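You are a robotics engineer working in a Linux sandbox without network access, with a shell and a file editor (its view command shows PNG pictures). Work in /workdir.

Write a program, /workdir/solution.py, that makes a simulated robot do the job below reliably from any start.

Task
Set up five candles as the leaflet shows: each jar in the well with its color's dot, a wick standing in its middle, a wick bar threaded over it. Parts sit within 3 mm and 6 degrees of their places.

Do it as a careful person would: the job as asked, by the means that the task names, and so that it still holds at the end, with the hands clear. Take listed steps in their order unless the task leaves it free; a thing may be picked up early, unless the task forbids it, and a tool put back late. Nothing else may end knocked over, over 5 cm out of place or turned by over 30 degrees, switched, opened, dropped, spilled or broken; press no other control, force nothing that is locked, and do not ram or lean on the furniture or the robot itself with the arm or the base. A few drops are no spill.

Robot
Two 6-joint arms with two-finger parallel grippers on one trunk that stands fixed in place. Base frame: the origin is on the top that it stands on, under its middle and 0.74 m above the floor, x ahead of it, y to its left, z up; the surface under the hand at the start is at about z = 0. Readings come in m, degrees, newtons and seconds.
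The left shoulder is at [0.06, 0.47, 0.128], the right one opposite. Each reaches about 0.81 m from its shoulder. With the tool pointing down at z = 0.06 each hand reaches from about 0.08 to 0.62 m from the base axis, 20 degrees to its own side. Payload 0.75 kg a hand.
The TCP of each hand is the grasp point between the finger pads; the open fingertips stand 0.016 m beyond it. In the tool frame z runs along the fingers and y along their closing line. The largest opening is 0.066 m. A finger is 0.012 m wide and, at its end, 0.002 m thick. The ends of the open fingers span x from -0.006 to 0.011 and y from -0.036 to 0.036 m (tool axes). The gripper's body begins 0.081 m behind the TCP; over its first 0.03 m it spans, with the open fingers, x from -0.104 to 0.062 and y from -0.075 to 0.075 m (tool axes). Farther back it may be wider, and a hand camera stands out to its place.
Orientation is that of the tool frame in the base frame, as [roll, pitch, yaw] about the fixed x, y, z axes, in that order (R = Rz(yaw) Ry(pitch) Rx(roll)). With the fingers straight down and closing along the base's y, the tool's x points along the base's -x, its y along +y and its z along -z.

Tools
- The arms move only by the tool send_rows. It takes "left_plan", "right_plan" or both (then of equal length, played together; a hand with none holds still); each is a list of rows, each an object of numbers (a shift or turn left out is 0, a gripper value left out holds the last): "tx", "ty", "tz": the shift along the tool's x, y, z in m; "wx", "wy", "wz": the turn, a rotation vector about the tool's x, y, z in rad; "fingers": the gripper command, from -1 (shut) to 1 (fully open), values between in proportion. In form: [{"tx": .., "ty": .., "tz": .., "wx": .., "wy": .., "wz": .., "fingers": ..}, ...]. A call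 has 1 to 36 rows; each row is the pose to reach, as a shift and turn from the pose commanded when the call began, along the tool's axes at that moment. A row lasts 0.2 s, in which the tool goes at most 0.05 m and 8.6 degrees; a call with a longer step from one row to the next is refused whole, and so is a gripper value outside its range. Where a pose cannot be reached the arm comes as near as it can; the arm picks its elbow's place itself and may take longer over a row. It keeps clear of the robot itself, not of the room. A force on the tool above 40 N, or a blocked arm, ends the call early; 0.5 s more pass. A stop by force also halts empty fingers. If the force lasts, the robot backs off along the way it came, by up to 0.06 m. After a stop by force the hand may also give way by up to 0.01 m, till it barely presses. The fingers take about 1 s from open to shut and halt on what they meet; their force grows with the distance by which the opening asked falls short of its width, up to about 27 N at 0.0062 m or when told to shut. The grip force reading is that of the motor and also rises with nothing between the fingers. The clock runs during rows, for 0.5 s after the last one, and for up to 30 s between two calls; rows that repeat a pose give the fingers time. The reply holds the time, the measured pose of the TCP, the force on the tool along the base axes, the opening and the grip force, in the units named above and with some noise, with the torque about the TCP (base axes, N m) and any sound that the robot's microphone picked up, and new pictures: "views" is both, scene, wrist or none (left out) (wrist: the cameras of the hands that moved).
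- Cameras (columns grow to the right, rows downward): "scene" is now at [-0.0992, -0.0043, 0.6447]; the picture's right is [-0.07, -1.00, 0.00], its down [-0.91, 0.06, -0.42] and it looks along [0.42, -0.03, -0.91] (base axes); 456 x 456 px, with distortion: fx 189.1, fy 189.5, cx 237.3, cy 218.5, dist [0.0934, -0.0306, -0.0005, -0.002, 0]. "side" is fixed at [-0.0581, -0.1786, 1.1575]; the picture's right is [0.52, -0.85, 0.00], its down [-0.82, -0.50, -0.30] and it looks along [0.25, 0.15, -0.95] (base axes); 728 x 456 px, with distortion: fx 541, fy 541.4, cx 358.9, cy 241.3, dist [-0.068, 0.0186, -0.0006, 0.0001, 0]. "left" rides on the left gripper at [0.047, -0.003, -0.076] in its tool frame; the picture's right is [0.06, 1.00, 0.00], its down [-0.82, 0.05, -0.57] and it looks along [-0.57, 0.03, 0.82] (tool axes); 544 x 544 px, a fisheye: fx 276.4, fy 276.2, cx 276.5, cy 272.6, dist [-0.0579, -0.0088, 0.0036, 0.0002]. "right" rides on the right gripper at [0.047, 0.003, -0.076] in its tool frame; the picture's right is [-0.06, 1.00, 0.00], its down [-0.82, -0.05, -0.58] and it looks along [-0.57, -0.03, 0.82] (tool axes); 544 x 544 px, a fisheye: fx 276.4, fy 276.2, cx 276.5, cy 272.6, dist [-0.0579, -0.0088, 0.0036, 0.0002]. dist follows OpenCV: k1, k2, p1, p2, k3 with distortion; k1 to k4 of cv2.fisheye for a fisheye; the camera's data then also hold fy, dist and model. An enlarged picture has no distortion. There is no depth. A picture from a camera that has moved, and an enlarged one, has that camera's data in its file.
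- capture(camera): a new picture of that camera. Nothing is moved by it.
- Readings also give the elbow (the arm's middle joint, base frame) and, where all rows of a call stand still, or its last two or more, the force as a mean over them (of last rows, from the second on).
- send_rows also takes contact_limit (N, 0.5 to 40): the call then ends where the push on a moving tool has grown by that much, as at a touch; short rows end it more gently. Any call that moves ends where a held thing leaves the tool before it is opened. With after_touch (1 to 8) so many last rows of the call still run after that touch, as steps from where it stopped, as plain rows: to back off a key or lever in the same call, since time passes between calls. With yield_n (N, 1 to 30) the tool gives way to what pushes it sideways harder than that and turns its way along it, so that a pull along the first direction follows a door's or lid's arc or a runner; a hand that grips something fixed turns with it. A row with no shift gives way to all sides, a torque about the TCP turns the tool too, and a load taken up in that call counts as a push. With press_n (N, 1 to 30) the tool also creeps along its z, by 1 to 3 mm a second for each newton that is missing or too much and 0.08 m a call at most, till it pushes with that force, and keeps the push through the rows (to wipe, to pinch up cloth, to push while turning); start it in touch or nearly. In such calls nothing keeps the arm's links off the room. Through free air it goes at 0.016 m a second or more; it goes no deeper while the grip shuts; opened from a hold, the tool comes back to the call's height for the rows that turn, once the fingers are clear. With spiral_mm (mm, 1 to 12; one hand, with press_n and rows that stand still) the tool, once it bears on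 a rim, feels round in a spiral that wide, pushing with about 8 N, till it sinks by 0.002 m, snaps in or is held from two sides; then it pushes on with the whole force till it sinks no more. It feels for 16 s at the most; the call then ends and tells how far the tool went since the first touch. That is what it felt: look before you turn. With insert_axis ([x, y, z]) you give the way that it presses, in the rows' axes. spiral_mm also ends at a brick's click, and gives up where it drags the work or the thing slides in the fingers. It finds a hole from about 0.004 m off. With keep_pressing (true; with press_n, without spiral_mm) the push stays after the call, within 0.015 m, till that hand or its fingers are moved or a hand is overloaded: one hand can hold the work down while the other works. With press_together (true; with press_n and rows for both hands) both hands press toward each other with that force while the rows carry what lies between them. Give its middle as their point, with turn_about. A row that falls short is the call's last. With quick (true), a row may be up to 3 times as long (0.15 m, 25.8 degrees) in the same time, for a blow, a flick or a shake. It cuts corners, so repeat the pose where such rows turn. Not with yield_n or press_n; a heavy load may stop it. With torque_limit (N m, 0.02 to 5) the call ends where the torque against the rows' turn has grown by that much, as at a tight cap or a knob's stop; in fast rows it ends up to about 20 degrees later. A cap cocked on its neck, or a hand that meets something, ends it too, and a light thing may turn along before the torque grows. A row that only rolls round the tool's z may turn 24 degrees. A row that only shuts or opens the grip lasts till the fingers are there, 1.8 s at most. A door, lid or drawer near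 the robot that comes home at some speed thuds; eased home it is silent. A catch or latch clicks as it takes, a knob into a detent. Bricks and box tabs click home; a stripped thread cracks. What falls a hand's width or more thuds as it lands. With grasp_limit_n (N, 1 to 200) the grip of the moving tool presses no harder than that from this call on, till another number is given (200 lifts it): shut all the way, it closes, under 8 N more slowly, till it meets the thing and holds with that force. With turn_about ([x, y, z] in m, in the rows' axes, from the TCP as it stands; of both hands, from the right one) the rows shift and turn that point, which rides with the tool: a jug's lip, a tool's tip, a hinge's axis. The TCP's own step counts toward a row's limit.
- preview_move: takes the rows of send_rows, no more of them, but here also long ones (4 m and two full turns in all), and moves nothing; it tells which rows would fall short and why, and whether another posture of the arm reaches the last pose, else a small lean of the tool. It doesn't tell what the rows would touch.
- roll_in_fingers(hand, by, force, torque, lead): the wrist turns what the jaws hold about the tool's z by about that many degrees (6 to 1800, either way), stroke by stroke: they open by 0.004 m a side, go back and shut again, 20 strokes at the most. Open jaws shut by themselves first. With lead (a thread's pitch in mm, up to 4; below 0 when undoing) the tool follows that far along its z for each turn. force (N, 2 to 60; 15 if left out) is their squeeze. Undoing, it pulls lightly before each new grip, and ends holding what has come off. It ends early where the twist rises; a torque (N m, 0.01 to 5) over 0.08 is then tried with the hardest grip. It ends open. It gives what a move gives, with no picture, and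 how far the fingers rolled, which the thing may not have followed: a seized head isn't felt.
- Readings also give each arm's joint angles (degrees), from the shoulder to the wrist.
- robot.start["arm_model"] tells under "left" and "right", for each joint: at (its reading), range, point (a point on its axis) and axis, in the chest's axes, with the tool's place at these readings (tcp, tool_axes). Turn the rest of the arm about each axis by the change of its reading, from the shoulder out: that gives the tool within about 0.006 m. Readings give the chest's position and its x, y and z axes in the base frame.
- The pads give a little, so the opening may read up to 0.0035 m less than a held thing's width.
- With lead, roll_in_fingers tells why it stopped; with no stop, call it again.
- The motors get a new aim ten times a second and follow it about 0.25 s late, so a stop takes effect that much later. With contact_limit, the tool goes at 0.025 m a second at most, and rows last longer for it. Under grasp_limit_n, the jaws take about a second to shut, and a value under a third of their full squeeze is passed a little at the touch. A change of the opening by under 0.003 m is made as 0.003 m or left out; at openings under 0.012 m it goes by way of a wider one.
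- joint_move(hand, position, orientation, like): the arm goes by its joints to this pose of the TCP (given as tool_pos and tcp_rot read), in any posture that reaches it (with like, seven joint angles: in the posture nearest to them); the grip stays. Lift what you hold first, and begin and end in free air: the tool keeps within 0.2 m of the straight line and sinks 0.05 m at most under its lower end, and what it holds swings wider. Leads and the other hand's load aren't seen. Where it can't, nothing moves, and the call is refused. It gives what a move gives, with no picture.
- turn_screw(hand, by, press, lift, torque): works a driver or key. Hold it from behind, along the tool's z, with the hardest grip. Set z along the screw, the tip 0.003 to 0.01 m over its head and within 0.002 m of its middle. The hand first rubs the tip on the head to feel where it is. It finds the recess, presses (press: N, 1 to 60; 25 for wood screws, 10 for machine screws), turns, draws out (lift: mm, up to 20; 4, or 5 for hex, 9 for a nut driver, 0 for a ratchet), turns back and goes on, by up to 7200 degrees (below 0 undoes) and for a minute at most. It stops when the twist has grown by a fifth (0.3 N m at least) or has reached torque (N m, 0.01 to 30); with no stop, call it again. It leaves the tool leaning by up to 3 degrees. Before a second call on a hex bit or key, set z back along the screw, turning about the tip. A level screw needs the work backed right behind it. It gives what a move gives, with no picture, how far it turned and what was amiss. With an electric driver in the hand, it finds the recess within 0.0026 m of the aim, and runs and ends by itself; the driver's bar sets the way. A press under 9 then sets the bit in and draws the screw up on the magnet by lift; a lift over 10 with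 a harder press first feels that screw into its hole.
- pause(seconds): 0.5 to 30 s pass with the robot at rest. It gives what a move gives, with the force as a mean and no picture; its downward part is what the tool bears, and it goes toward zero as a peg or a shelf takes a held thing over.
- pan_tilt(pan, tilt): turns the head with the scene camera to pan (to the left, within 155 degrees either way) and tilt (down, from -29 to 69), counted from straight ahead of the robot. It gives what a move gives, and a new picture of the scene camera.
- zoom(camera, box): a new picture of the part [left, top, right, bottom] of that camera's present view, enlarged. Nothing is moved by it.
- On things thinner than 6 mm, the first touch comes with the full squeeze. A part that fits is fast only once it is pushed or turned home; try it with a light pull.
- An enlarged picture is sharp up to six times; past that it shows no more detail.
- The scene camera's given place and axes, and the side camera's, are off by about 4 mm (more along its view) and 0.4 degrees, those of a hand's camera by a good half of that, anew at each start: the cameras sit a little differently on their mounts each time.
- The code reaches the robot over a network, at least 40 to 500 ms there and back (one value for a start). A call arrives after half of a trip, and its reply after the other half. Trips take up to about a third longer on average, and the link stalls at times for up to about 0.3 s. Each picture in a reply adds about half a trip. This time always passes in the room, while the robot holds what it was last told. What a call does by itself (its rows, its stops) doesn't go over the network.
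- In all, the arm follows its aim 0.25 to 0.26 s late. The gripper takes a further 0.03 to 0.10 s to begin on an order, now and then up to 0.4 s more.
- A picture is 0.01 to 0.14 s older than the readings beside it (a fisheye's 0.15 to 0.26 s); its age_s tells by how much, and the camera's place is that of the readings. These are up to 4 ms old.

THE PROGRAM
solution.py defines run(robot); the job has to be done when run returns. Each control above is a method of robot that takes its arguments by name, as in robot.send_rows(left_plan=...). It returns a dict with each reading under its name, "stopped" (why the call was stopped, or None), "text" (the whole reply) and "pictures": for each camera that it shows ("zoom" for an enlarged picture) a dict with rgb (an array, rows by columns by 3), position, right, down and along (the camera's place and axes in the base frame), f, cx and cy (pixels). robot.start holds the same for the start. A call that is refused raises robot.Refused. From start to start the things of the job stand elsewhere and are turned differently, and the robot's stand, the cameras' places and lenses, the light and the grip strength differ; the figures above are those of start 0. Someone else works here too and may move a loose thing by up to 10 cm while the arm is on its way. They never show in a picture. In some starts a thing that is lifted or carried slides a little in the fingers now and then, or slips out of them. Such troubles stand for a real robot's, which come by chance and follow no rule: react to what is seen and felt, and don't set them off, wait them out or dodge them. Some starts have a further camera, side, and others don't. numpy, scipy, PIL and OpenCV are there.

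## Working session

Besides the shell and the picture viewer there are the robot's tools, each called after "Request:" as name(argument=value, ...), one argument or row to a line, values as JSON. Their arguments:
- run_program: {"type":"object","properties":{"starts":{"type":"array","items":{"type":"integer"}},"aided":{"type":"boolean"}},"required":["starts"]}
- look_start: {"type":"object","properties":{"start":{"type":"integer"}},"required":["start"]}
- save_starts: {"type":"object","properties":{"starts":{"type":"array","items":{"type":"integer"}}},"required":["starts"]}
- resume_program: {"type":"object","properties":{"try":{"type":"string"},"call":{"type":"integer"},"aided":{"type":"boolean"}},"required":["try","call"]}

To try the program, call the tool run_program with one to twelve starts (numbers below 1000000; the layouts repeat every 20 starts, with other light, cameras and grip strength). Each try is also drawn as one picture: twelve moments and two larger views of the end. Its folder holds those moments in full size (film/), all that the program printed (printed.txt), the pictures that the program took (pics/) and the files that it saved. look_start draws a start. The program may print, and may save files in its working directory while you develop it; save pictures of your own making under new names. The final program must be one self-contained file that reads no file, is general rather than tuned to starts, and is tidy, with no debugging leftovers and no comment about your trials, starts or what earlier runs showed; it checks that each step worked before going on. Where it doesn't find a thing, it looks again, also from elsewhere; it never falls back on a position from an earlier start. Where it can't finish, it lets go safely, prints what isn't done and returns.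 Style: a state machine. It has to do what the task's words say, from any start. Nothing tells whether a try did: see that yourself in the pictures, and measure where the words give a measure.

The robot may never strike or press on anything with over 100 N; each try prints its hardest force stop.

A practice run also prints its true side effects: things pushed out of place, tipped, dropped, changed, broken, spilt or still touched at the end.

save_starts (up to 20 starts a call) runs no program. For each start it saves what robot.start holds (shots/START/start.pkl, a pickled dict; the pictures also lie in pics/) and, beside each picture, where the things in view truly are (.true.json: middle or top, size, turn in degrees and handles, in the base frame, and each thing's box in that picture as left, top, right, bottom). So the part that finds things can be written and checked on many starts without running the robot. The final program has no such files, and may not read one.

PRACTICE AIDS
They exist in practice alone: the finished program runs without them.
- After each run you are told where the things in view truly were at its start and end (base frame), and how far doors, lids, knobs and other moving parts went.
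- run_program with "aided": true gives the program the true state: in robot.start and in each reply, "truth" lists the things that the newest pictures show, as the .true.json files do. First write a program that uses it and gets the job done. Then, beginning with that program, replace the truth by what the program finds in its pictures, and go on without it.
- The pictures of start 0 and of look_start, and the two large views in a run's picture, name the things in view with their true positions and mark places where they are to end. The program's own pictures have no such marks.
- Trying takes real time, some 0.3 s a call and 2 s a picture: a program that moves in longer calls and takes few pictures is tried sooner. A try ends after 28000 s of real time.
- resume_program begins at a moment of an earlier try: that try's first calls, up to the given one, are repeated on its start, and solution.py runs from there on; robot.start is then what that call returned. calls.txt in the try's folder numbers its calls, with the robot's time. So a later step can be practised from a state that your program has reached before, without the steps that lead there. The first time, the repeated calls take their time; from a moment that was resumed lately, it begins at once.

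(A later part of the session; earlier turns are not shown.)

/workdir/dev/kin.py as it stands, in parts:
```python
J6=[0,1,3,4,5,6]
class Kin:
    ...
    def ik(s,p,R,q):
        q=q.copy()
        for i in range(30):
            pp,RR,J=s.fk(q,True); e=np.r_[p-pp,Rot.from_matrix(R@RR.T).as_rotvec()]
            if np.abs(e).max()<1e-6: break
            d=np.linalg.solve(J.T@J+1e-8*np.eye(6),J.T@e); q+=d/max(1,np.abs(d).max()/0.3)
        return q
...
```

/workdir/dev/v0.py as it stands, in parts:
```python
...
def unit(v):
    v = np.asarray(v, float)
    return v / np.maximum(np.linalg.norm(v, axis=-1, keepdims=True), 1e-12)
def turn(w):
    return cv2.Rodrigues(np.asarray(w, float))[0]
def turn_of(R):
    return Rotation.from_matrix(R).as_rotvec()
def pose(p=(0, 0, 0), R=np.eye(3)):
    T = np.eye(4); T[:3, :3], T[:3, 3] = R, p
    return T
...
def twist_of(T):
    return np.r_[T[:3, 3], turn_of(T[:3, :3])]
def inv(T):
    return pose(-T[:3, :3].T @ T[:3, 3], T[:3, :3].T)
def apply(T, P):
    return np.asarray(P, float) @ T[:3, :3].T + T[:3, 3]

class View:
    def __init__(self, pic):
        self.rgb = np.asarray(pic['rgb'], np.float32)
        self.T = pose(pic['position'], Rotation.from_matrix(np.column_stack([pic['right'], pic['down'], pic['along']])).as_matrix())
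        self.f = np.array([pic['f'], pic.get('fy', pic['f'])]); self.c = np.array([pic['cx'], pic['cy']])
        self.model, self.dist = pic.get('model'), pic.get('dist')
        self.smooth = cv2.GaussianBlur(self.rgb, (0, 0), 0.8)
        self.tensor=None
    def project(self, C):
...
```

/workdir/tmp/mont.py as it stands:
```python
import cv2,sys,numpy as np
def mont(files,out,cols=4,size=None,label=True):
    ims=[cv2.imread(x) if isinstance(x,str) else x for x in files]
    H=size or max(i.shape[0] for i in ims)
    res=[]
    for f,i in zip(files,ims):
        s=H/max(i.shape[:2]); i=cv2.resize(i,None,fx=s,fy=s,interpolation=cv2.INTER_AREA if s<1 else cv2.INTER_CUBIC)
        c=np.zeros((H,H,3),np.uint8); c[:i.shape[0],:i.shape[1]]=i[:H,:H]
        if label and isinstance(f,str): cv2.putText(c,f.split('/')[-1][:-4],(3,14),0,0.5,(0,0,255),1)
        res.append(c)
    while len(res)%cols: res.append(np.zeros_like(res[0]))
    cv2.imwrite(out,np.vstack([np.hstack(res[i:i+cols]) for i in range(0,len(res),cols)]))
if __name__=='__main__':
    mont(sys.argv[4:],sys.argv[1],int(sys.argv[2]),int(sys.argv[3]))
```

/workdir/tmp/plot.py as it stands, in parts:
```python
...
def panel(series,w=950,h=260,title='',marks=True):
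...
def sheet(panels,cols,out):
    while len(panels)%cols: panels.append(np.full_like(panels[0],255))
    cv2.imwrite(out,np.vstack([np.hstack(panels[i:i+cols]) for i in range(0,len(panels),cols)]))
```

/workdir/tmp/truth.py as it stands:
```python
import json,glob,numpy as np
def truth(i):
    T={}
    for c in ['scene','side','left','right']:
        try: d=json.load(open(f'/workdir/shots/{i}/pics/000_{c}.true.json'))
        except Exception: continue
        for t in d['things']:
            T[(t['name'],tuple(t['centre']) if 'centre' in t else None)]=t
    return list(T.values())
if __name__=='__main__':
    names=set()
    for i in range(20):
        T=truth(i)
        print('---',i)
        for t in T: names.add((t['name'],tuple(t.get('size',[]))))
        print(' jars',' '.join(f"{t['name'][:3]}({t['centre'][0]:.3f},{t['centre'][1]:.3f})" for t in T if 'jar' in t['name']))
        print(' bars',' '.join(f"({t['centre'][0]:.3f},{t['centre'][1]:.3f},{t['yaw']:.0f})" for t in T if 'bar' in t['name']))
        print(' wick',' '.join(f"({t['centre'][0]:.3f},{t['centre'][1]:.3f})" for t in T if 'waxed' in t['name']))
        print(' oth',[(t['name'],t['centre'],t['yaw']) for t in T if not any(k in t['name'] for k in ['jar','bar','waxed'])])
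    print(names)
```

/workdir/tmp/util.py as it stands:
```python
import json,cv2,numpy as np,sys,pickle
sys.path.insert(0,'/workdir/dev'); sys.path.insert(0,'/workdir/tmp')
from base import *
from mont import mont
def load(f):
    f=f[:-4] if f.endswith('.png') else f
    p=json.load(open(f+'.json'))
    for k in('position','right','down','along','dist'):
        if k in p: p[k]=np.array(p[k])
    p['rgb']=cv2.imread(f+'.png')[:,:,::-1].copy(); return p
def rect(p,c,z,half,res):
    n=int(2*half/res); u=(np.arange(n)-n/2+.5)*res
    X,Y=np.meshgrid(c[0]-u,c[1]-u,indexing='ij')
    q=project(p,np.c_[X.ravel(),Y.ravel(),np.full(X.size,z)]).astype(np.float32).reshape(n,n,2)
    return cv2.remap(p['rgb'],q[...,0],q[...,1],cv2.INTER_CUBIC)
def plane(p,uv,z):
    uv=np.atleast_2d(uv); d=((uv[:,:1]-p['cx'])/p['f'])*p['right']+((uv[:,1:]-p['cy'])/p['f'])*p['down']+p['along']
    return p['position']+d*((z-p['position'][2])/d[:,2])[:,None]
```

View /workdir/tmp/a.png

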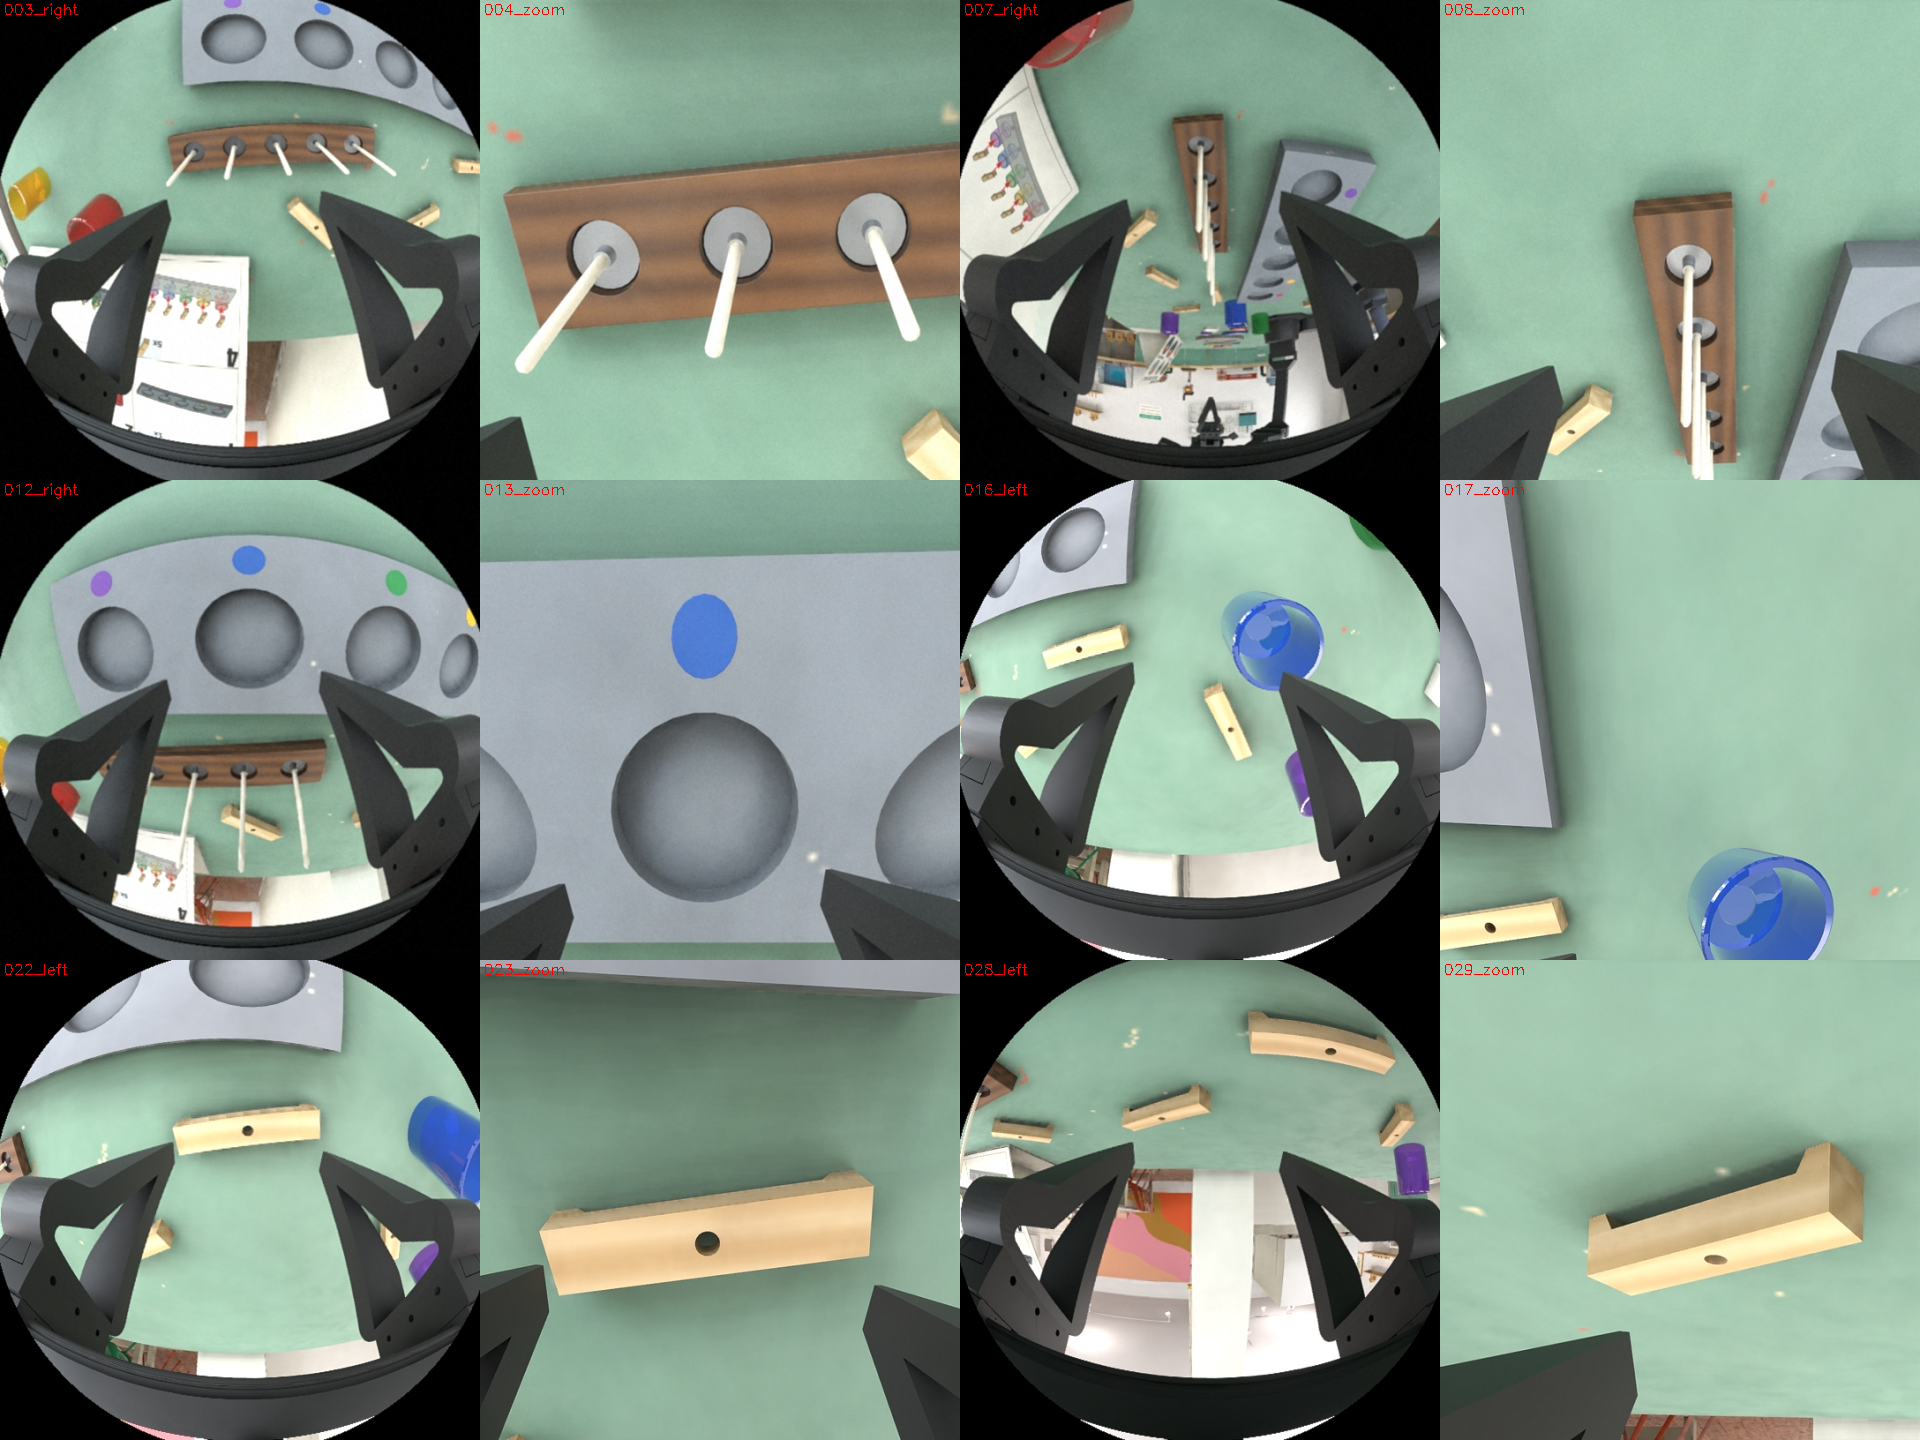

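View /workdir/tmp/b.png

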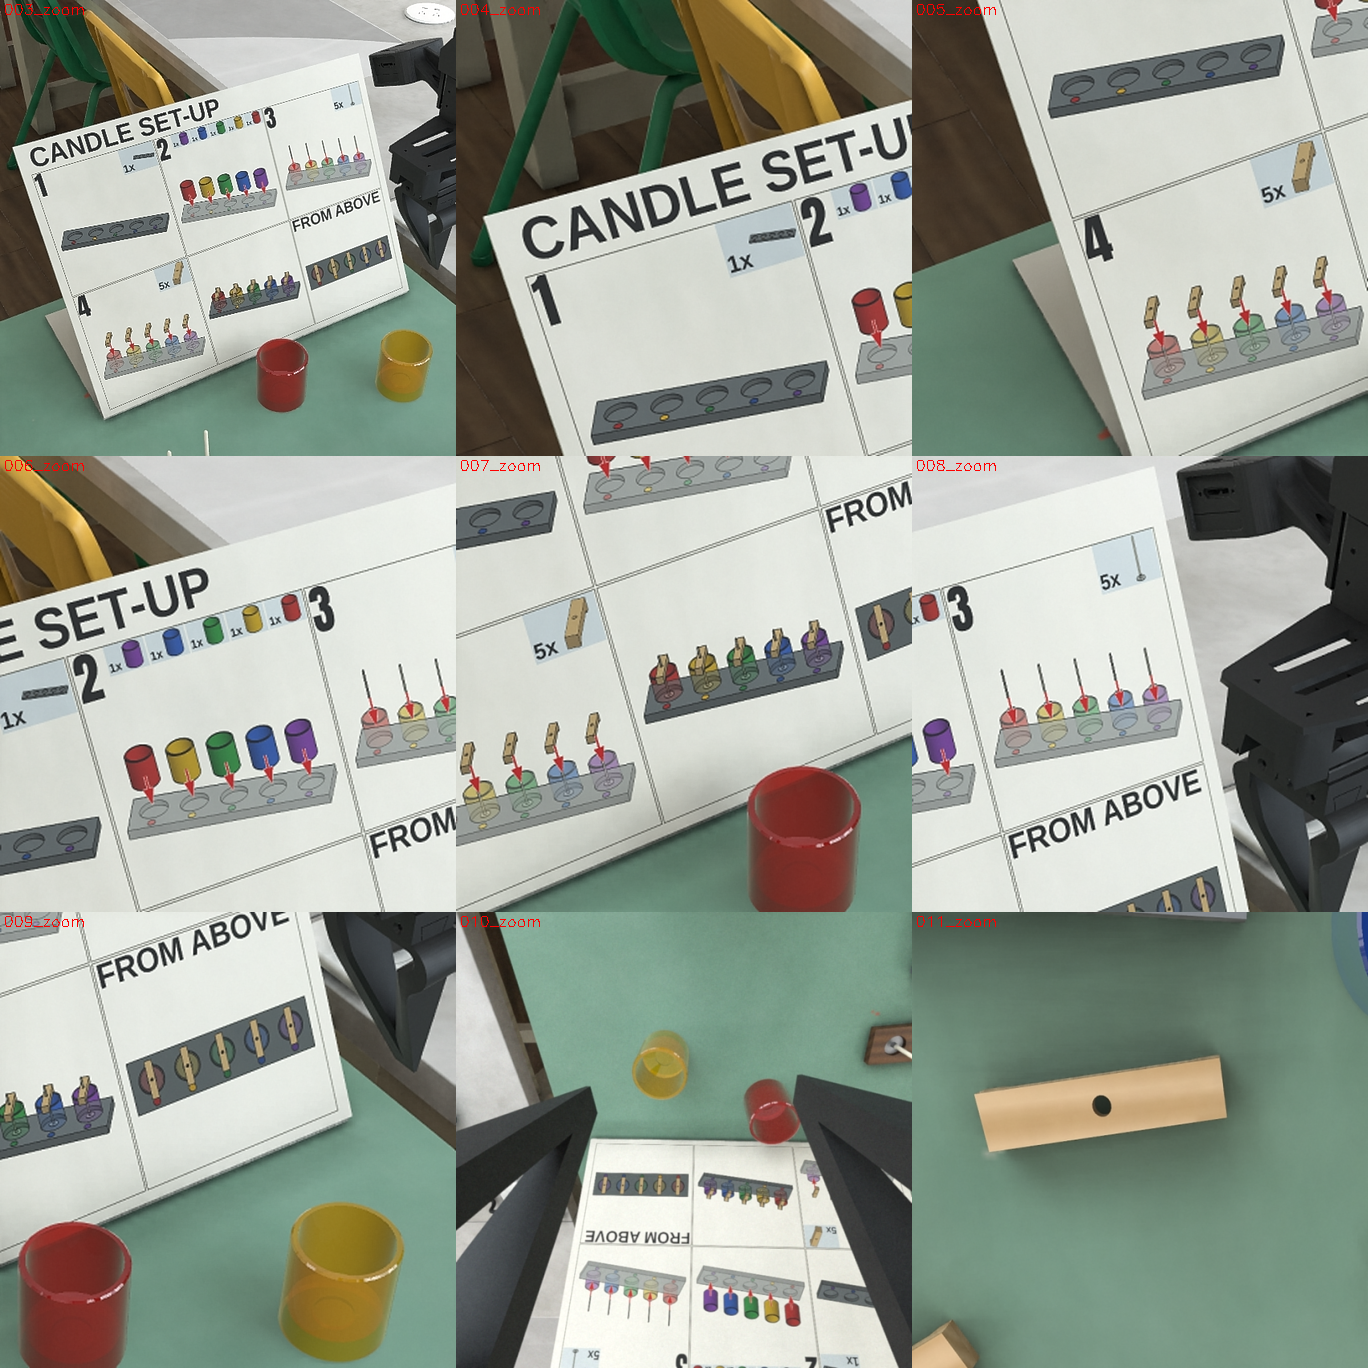

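```bash
cd /workdir; python3 -c "
import pickle,numpy as np,json
log=pickle.load(open('runs/008_start0/log.pkl','rb'))
n,k,r,_,_=log[10]
print(n,k); print({a:b for a,b in r.items() if a!='text'}); print(r['text'][:900])
print(open('runs/004_start0/pics/003_right.json').read())
print(open('runs/004_start0/pics/004_zoom.json').read())
st=pickle.load(open('shots/0/start.pkl','rb')); print(st['arm_model']['right'])
"; python3 tmp/truth.py | sed -n 41,101p | cut -c1-170 | grep -v -- '^---' | sed 's/waxed//'
```

```text
 jars red(0.215,-0.502) yel(0.341,-0.448) gre(0.068,0.137) blu(0.324,0.101) pur(0.224,0.234)
 bars (0.369,-0.006,-168) (0.396,0.224,-87) (0.319,-0.115,-59) (0.309,-0.047,-178) (0.474,0.086,39)
 wick (0.358,-0.194) (0.361,-0.234) (0.364,-0.274) (0.367,-0.314) (0.370,-0.354)
 oth [('pouring slate', [0.204, -0.1, 0.009], -90.0)]
 jars red(0.271,-0.512) yel(0.298,-0.392) gre(0.126,0.272) blu(0.366,0.240) pur(0.316,0.392)
 bars (0.440,-0.062,23) (0.342,0.140,-146) (0.484,0.032,-116) (0.315,0.029,171) (0.322,-0.068,-158)
 wick (0.312,-0.134) (0.309,-0.174) (0.305,-0.214) (0.302,-0.254) (0.299,-0.294)
 oth [('wick holder', [0.305, -0.214, 0.006], -95.0)]
 jars red(0.401,-0.625) yel(0.198,-0.617) gre(0.212,-0.033) blu(0.324,-0.041) pur(0.297,0.181)
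 bars (0.266,0.087,121) (0.522,-0.065,16) (0.456,0.002,-48) (0.499,-0.225,96) (0.410,-0.237,40)
 wick (0.374,-0.383) (0.367,-0.422) (0.360,-0.461) (0.353,-0.501) (0.346,-0.540)
 oth [('wick holder', [0.36, -0.461, 0.006], -100.0)]
 jars red(0.259,-0.500) yel(0.321,-0.625) gre(0.220,0.094) blu(0.316,0.079) pur(0.267,0.241)
 bars (0.518,0.078,23) (0.436,-0.123,148) (0.359,-0.091,78) (0.528,-0.085,-149) (0.469,-0.212,-23)
 wick (0.365,-0.265) (0.365,-0.305) (0.366,-0.345) (0.367,-0.385) (0.368,-0.425)
 oth [('purple mosaic tile', [0.374, 0.508, 0.008], 110.0)]
 jars red(0.356,-0.431) yel(0.212,-0.561) gre(0.145,0.130) blu(0.365,0.210) pur(0.398,0.365)
 bars (0.386,0.100,10) (0.478,0.034,-174) (0.426,-0.097,32) (0.478,-0.016,21) (0.555,0.109,-60)
 wick (0.348,-0.167) (0.352,-0.207) (0.356,-0.247) (0.360,-0.287) (0.363,-0.326)
 oth [('pouring slate', [0.254, -0.1, 0.009], -90.0)]
 jars red(0.169,-0.370) yel(0.405,-0.480) gre(0.119,0.139) blu(0.525,0.253) pur(0.245,0.320)
 bars (0.485,0.072,-107) (0.463,-0.166,-66) (0.328,0.213,-175) (0.414,-0.023,173) (0.410,0.179,121)
 wick (0.358,-0.151) (0.357,-0.191) (0.355,-0.231) (0.354,-0.271) (0.352,-0.311)
 oth [('leaflet', [0.607, -0.415, 0.133], -90.0)]
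 jars red(0.255,-0.567) yel(0.226,-0.479) gre(0.276,0.144) blu(0.314,-0.028) pur(0.157,0.286)
 bars (0.374,0.212,-141) (0.429,-0.178,-30) (0.393,0.133,-36) (0.327,-0.100,-4) (0.419,-0.011,-92)
 wick (0.347,-0.254) (0.339,-0.293) (0.331,-0.332) (0.323,-0.371) (0.315,-0.410)
 oth [('white mosaic tile', [0.31, 0.45, 0.008], -105.0)]
 jars red(0.420,-0.541) yel(0.323,-0.472) gre(0.368,0.302) blu(0.337,0.186) pur(0.127,0.228)
 bars (0.461,0.183,-61) (0.443,0.028,-154) (0.415,0.107,21) (0.395,-0.044,-17) (0.399,-0.129,-148)
 wick (0.414,-0.208) (0.403,-0.246) (0.391,-0.284) (0.379,-0.323) (0.368,-0.361)
 oth [('pouring slate', [0.254, -0.1, 0.009], -90.0)]
 jars red(0.279,-0.425) yel(0.347,-0.510) gre(0.264,0.136) blu(0.147,0.160) pur(0.467,0.304)
 bars (0.387,0.117,-102) (0.453,-0.173,-19) (0.348,-0.131,65) (0.388,-0.063,4) (0.378,0.023,107)
 wick (0.370,-0.258) (0.381,-0.296) (0.392,-0.335) (0.402,-0.374) (0.413,-0.412)
 oth [('pouring slate', [0.254, -0.15, 0.009], -90.0)]
 jars red(0.392,-0.522) yel(0.199,-0.438) gre(0.256,0.172) blu(0.121,0.028) pur(0.342,0.260)
 bars (0.368,0.043,92) (0.504,0.036,20) (0.418,-0.054,6) (0.399,-0.102,4) (0.434,-0.160,-155)
 wick (0.384,-0.254) (0.394,-0.292) (0.405,-0.331) (0.415,-0.369) (0.426,-0.408)
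 oth [('leaflet', [0.581, -0.453, 0.133], -90.0)]
 jars red(0.401,-0.403) yel(0.313,-0.493) gre(0.143,0.322) blu(0.066,0.120) pur(0.388,0.305)
 bars (0.377,0.131,-5) (0.434,0.050,-163) (0.187,0.178,-8) (0.474,-0.115,45) (0.368,-0.064,-129)
 wick (0.376,-0.167) (0.369,-0.206) (0.363,-0.246) (0.356,-0.285) (0.350,-0.325)
 oth [('leaflet', [0.558, -0.416, 0.133], -89.0)]
 jars red(0.083,-0.309) yel(0.247,-0.451) gre(0.152,0.255) blu(0.252,0.324) pur(0.343,0.364)
 bars (0.304,0.194,43) (0.511,0.170,105) (0.316,0.074,-20) (0.335,-0.004,4) (0.326,-0.056,1)
 wick (0.336,-0.146) (0.343,-0.185) (0.350,-0.225) (0.357,-0.264) (0.363,-0.303)
 oth [('pouring slate', [0.204, -0.1, 0.009], -90.0)]
{('purple candle jar', (0.056, 0.056, 0.062)), ('purple mosaic tile', (0.036, 0.05, 0.015)), ('red candle jar', (0.056, 0.056, 0.062)), (' wick', (0.02, 0.02, 0.09))Traceback (most recent call last):
  File "<string>", line 3, in <module>
    log=pickle.load(open('runs/008_start0/log.pkl','rb'))
                    ~~~~^^^^^^^^^^^^^^^^^^^^^^^^^^^^^^^^
FileNotFoundError: [Errno 2] No such file or directory: 'runs/008_start0/log.pkl'
```

```bash
cd /workdir; ls runs/008_start0 runs/007_start0; python3 -c "
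import pickle,numpy as np,json
log=pickle.load(open('runs/006_start0/log.pkl','rb'))
n,k,r,_,_=[l for l in log if l[0]=='send_rows'][5]
print({a:b for a,b in r.items() if a!='text' and 'left' not in a}); print(r['text'][:500])
print(open('runs/004_start0/pics/003_right.json').read().replace('\n','').replace('  ',''))
print(open('runs/004_start0/pics/004_zoom.json').read().replace('\n','').replace('  ',''))
st=pickle.load(open('shots/0/start.pkl','rb')); print(st['arm_model']['right'])
"
```

```text
runs/007_start0:
calls.txt
film
film.png
fr.pkl
pics
printed.txt
solution.py

runs/008_start0:
calls.txt
film
film.png
fr.pkl
pics
printed.txt
solution.py
{'stopped': None, 't': 15.3, 'right_tool_pos': [0.2679, 0.0276, 0.1299], 'right_tcp_rot': [-172.8, 8.0, -18.2], 'right_force': [-7.9, -17.6, -4.5], 'right_mean force': [-7.52, -15.16, -4.11], 'right_ft_torque': [0.16, -0.13, -0.04], 'right_opening': 0.066, 'right_grip_force': 0.0, 'right_joint angles': [64.1, 34.2, 0.0, 59.0, 8.9, 80.8, -98.2], 'right_elbow': [0.1551, -0.2739, 0.343], "right joints allow a turn about the tool's z of": [270.0, -70.0], 'chest position': [0.0001, 0.0001, 0.1281], 'chest axes': [[1.0, 0.0, 0.0], [0.0, 1.0, 0.0], [0.0, 0.0, 1.0]], 'head pan, tilt': [-8.1, 60.0]}
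t: 15.3
left_tool_pos: [0.2491, 0.42, 0.2569]
left_tcp_rot: [-179.9, -0.3, 179.7]
left_force: [-1.1, 0.6, -2.2]
left_mean force: [-1.27, 1.05, -2.1]
left_ft_torque: [-0.07, -0.13, -0.06]
left_opening: 0.066
left_grip_force: 0.1
left_joint angles: [14.6, -30.4, 0.0, 112.8, 0.2, 98.0, 14.3]
left_elbow: [-0.0369, 0.4952, 0.4168]
right_tool_pos: [0.2679, 0.0276, 0.1299]
right_tcp_rot: [-172.8, 8.0, -18.2]
right_force: [-7.9, -17.6, -4.5]
right_mean force: [-7.52, -15.16, -4.11]
right_ft_torque: [0.1
{"position": [0.2704, -0.2001, 0.2423], "right": [0.0595, 0.9981, -0.0164], "down": [0.8215, -0.0396, 0.5688], "along": [0.5671, -0.0473, -0.8224], "f": 276.4, "cx": 276.5, "cy": 272.6, "fy": 276.2, "dist": [-0.0579, -0.0088, 0.0036, 0.0002], "model": "fisheye", "age_s": 0.185}
{"position": [0.2704, -0.2001, 0.2423], "right": [0.0595, 0.9981, -0.0164], "down": [0.8215, -0.0397, 0.5689], "along": [0.5671, -0.0472, -0.8223], "f": 841.6, "cx": 325.5, "cy": 622.1, "age_s": 0.195}
{'at': [0.12, -3.92, 0.0, 90.03, -0.1, 94.53, 0.16], 'range': [[-175.0, 175.0], [-104.0, 70.0], [0.0, 0.0], [2.0, 178.0], [-175.0, 175.0], [-105.0, 126.0], [-175.0, 175.0]], 'point': [[0.06, -0.47, -0.048], [0.06, -0.47, 0.0], [0.06, -0.47, 0.0], [0.0989, -0.4699, 0.3034], [0.2984, -0.4695, 0.317], [0.3982, -0.4693, 0.3237], [0.397, -0.4695, 0.219]], 'axis': [[0.0, 0.0, 1.0], [-0.0022, 1.0, 0.0], [0.0, 0.0, 0.0], [-0.0022, 1.0, 0.0], [0.9977, 0.0022, 0.0678], [-0.0021, 1.0, -0.0018], [-0.0112, -0.0018, -0.9999]], 'slides': [False, False, False, False, False, False, False], 'tcp': [0.396, -0.4696, 0.124], 'tool_axes': [[-0.9999, 0.0016, 0.0104], [0.0015, 1.0, -0.0018], [-0.0104, -0.0018, -0.9999]]}
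```

```bash
cd /workdir/tmp; cat > m10.py <<'E'
from util import pickle,sys,Rot
from v0 import *
from plot import *
exec(open('/workdir/dev/kin.py').read().split('class Bot2')[0])
np.set_printoptions(precision=2,suppress=True,linewidth=200)
def frames(K,q):
    R=np.eye(3); t=np.zeros(3); A=[];P=[]
    for i in range(6):
        a=R@K.ax[i]; p=R@K.pt[i]+t; A.append(a);P.append(p)
        Q=turn(a*(q[i]-K.q0[i])); R=Q@R; t=Q@(t-p)+p
    return np.array(A),np.array(P),pose(R@K.p0+t,R@K.R0)
D=[]
for s in (0,1,6,8,12,19):
  st=pickle.load(open(f'/workdir/shots/{s}/start.pkl','rb')); log=pickle.load(open(f'/workdir/runs/006_start{s}/log.pkl','rb'))
  for h in('right','left'):
    K=Kin(st,h); prev=None
    for n,k,r,cp,cR in log:
        if h+'_plan' not in k: continue
        q=K.ik(np.array(r[h+'_tool_pos']),Rot.from_euler('xyz',r[h+'_tcp_rot'],degrees=True).as_matrix(),np.radians(np.array(r[h+'_joint angles'])[J6]))
        qc=K.ik(cp[h],cR[h],q)
        A,P,T=frames(K,q); g=np.array([0,0,-1.]); hand=P[4]+0.08*T[:3,2]
        masses=[(0.8,(P[1]+P[2])/2,1),(0.9,(P[2]+P[4])/2,2),(1.0,hand,5)]
        tau=np.array([sum(m*A[j]@np.cross(x-P[j],g) for m,x,l in masses if l>=j) for j in range(6)])
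        if prev is not None and 'out of reach' not in r['text']: D.append((s,h=='left',*np.degrees(q-prev),*np.degrees(qc-q),*tau))
        prev=q
D=np.array(D); pan=[]
for j in range(6):
    ser=[]
    for s in (0,1,6,8,12,19):
        m=(D[:,0]==s)&(np.abs(D[:,2+j])>0.05)&(np.abs(D[:,8+j])<4)
        ser.append((D[m,14+j] if j in(1,2,4) else np.clip(D[m,2+j],-10,10),D[m,8+j],0))
    pan.append(panel(ser,w=700,h=330,title=f'joint {j}'))
sheet(pan,2,'a.png')
E
python3 m10.py
```

```text
(no output)
```

View /workdir/tmp/a.png

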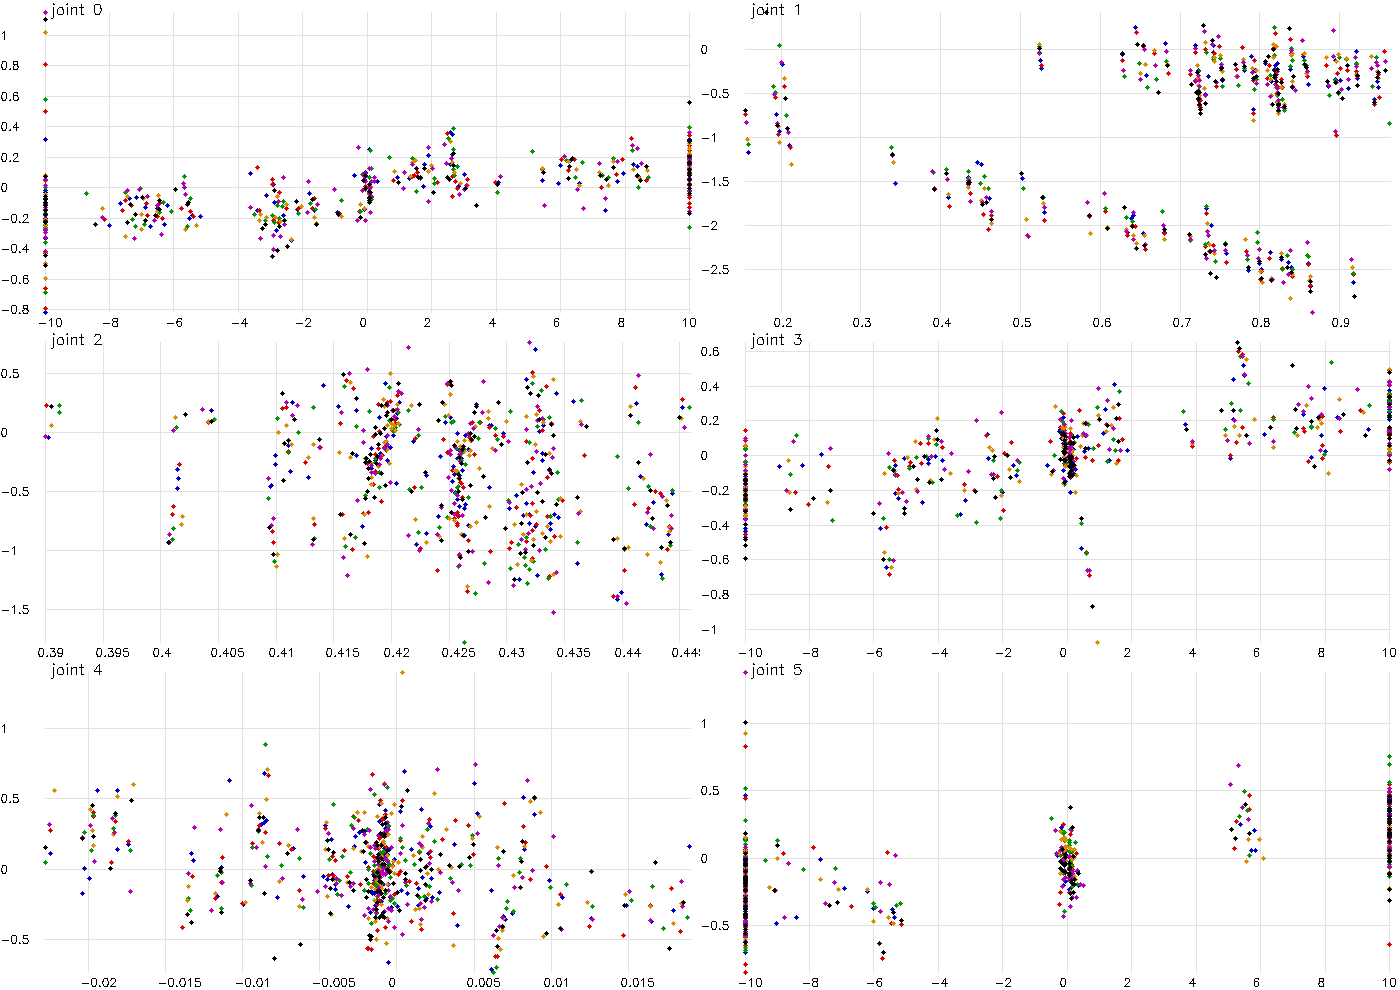

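```bash
cd /workdir/dev; python3 - <<'E'
s=open('v0.py').read()
head=s.split('class View')[0]
open('g.py','w').write(head+'''
def about(axis, degrees):
    return turn(np.radians(degrees) * np.eye(3)['xyz'.index(axis)])

DOWN = np.diag([-1.0, 1.0, -1.0])
''')
E
cat > arm0.py <<'E'
JOINTS = [0, 1, 3, 4, 5, 6]
def tool_pose(p, yaw=0.0, tilt=0.0):
    return pose(p, about('z', yaw) @ about('y', -tilt) @ DOWN)
class Arm:
    def __init__(self, robot, side):
        self.robot, self.side = robot, side
        self.sign = 1 if side == 'left' else -1
        m, chest = robot.start['arm_model'][side], np.array(robot.start['chest position'])
        self.q0 = np.radians(m['at'])[JOINTS]
        self.limits = np.radians(m['range'])[JOINTS]
        self.points = np.array(m['point'])[JOINTS] + chest
        self.axes = unit(np.array(m['axis'])[JOINTS])
        self.home = pose(np.array(m['tcp']) + chest, Rotation.from_matrix(np.array(m['tool_axes']).T).as_matrix())
        self.shoulder = self.points[1]
        self.learned = np.zeros((2, 6))
        self.read(robot.start); self.command = self.reading; self.aim = self.q
    def chain(self, q):
        T, axes, points = np.eye(4), [], []
        for a, p, angle in zip(self.axes, self.points, q - self.q0):
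            axes.append(T[:3, :3] @ a); points.append(apply(T, p))
            R = turn(a * angle); T = T @ pose(p - R @ p, R)
        return T @ self.home, np.array(axes), np.array(points)
    def forward(self, q): return self.chain(q)[0]
    def jacobian(self, q):
        T, axes, points = self.chain(q)
        return T, np.vstack([np.cross(axes, T[:3, 3] - points).T, axes.T])
    def inverse(self, goal, q=None):
        if q is None:
            w = apply(goal, (0, 0, -0.2)) - self.shoulder; waist = -self.sign * np.arctan2(w[1], w[0])
            roll = waist + self.sign * np.arctan2(-goal[1, 0], -goal[0, 0])
            q = np.array([waist, 0.2, 1.5, 0, 1.4, (roll + np.pi) % (2 * np.pi) - np.pi])
        for _ in range(20):
            T, J = self.jacobian(q)
            e = np.r_[goal[:3, 3] - T[:3, 3], turn_of(goal[:3, :3] @ T[:3, :3].T)]
            if np.abs(e).max() < 1e-6: return q
            d = np.linalg.solve(J.T @ J + 1e-8 * np.eye(6), J.T @ e)
            q = q + d / max(1, np.abs(d).max() / 0.4)
        return None
    def read(self, reply):
        self.reply = reply
        self.reading = pose(reply[self.side + '_tool_pos'], Rotation.from_euler('xyz', reply[self.side + '_tcp_rot'], degrees=True).as_matrix())
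        self.q = self.inverse(self.reading, np.radians(reply[self.side + '_joint angles'])[JOINTS])
    def edges(self, q):
        T, axes, points = self.chain(q)
        weight = .4 * (points[1] + points[2]) + .45 * (points[2] + points[4]) + points[4] + .08 * T[:3, 2] - 2.7 * points[1]
        load = axes[1] @ np.cross(weight, (0, 0, -1))
        low = [-.12, -.6 - 2.2 * load, -.9, -.2, -.2, -.2]; high = [.12, -.2 * load, .1, .2, .2, .2]
        return np.radians([low, high]) + self.learned
    def send(self, aims, **options):
        base = inv(self.command); poses = [self.forward(q) for q in aims]
        rows = [dict(zip(('tx', 'ty', 'tz', 'wx', 'wy', 'wz'), map(float, twist_of(base @ T)))) for T in poses]
        reply = self.robot.send_rows(**{self.side + '_plan': rows}, **options)
        self.read(reply); self.command, self.aim = poses[-1], aims[-1]
        if reply['stopped'] or 'out of reach' in reply['text']:
            print('STOP', reply['text'][:200]); self.command, self.aim = self.reading, self.q
    def jump(self, T):
        reply = self.robot.joint_move(hand=self.side, position=T[:3, 3].tolist(), orientation=Rotation.from_matrix(T[:3, :3]).as_euler('xyz', degrees=True).tolist(), like=self.reply[self.side + '_joint angles'])
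        self.read(reply); self.command = T; self.aim = self.inverse(T, self.q)
E
cat > /tmp/exp.py <<'E'
import pickle
def run(robot):
    rng=np.random.default_rng(1); a=Arm(robot,'right'); l=Arm(robot,'left'); log=[]
    l.jump(tool_pose((.25,.42,.25)))
    for base,yaw,tilt in(((.26,-.10,.16),60,10),((.21,-.35,.16),0,0)):
      a.jump(tool_pose(base,yaw,tilt))
      for mode in (0,1,2):
        for trial in range(7):
            G=tool_pose(np.array(base)+rng.normal(0,1,3)*(.002 if trial%2 else .008),yaw,tilt); qg=a.inverse(G,a.q)
            hist=[]
            for it in range(8):
                e=qg-a.q; err=G[:3,3]-a.reading[:3,3]
                T,J=a.jacobian(a.q); lever=np.maximum(np.linalg.norm(J[:3],axis=0),.1)
                if mode==0:
                    act=np.abs(e)*lever>.0002; ed=a.edges(a.q); aim=np.where(act,qg+np.where(e>0,ed[1],ed[0]),a.aim)
                elif mode==1:
                    if it==0: act=np.abs(e)*lever>.0002; ed=a.edges(a.q); aim=np.where(act,qg+np.where(e>0,ed[1],ed[0]),a.aim)
                    else:
                        act=np.arange(6)<3; e=np.r_[np.linalg.solve(J[:3,:3],err),0,0,0]; act=np.abs(e)*lever>.0002; ed=a.edges(a.q); aim=np.where(act,a.q+e+np.where(e>0,ed[1],ed[0]),a.aim)
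                else:
                    if it==0: act=np.abs(e)*lever>.0002; ed=a.edges(a.q); aim=np.where(act,qg+np.where(e>0,ed[1],ed[0]),a.aim)
                    else:
                        C=a.command.copy(); C[:3,3]+=err; aim=a.inverse(C,a.aim); act=np.zeros(6,bool)
                q0,aim0=a.q,a.aim
                a.send([(aim+aim0)/2,aim,aim])
                lag=a.aim-a.q; ed=a.edges(a.q)
                for j in np.flatnonzero(act):
                    d=int(e[j]>0); a.learned[d,j]+=.7*(lag[j]-ed[d,j])
                hist.append((a.q,a.aim,qg,G[:3,3]-a.reading[:3,3],a.reading,a.command,a.reply['t']))
            log.append((base,mode,trial,hist))
    pickle.dump(log,open('fr.pkl','wb'))
E
cat g.py arm0.py /tmp/exp.py > ../solution.py
```

```text
(no output)
```

Request:
run_program(
  starts=[0],
)

```text
start 0: the program ran to its end; ended at 398 s after 339 calls; force stops 0; side effects: none; picture: runs/009_start0/film.png
truly, at the start (base frame, m): red candle jar middle [0.394, -0.389, 0.031], turned 82.0 degrees; waxed wick middle [0.314, -0.097, 0.051], turned -86.0 degrees; wick bar middle [0.412, -0.128, 0.008], turned -133.0 degrees; yellow candle jar middle [0.334, -0.512, 0.031], turned 169.0 degrees; waxed wick middle [0.317, -0.137, 0.051], turned -86.0 degrees; wick bar middle [0.022, 0.228, 0.008], turned 32.0 degrees; green candle jar middle [0.16, 0.364, 0.031], turned -16.0 degrees; waxed wick middle [0.32, -0.177, 0.051], turned -86.0 degrees; wick bar middle [0.304, 0.117, 0.008], turned 100.0 degrees; blue candle jar middle [0.253, 0.213, 0.031], turned -61.0 degrees; waxed wick middle [0.323, -0.216, 0.051], turned -86.0 degrees; wick bar middle [0.379, 0.242, 0.008], turned 27.0 degrees; purple candle jar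 middle [0.437, 0.342, 0.031], turned 29.0 degrees; waxed wick middle [0.326, -0.256, 0.051], turned -86.0 degrees; wick bar middle [0.403, 0.029, 0.008], turned -59.0 degrees; leaflet middle [0.553, -0.418, 0.133], turned -92.0 degrees
truly, at the end (base frame, m): red candle jar middle [0.394, -0.389, 0.031], turned 82.0 degrees; waxed wick middle [0.314, -0.097, 0.051], turned -86.0 degrees; wick bar middle [0.412, -0.128, 0.008], turned -133.0 degrees; yellow candle jar middle [0.334, -0.512, 0.031], turned 169.0 degrees; waxed wick middle [0.317, -0.137, 0.051], turned -86.0 degrees; wick bar middle [0.022, 0.228, 0.008], turned 32.0 degrees; green candle jar middle [0.16, 0.364, 0.031], turned -16.0 degrees; waxed wick middle [0.32, -0.177, 0.051], turned -86.0 degrees; wick bar middle [0.304, 0.117, 0.008], turned 100.0 degrees; blue candle jar middle [0.253, 0.213, 0.031], turned -61.0 degrees; waxed wick middle [0.323, -0.216, 0.051], turned -86.0 degrees; wick bar middle [0.379, 0.242, 0.008], turned 27.0 degrees; purple candle jar middle [0.437, 0.342, 0.031], turned 29.0 degrees; waxed wick middle [0.326, -0.256, 0.051], turned -86.0 degrees; wick bar middle [0.403, 0.029, 0.008], turned -59.0 degrees; wick holder middle [0.32, -0.177, 0.006], turned -86.0 degrees
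```

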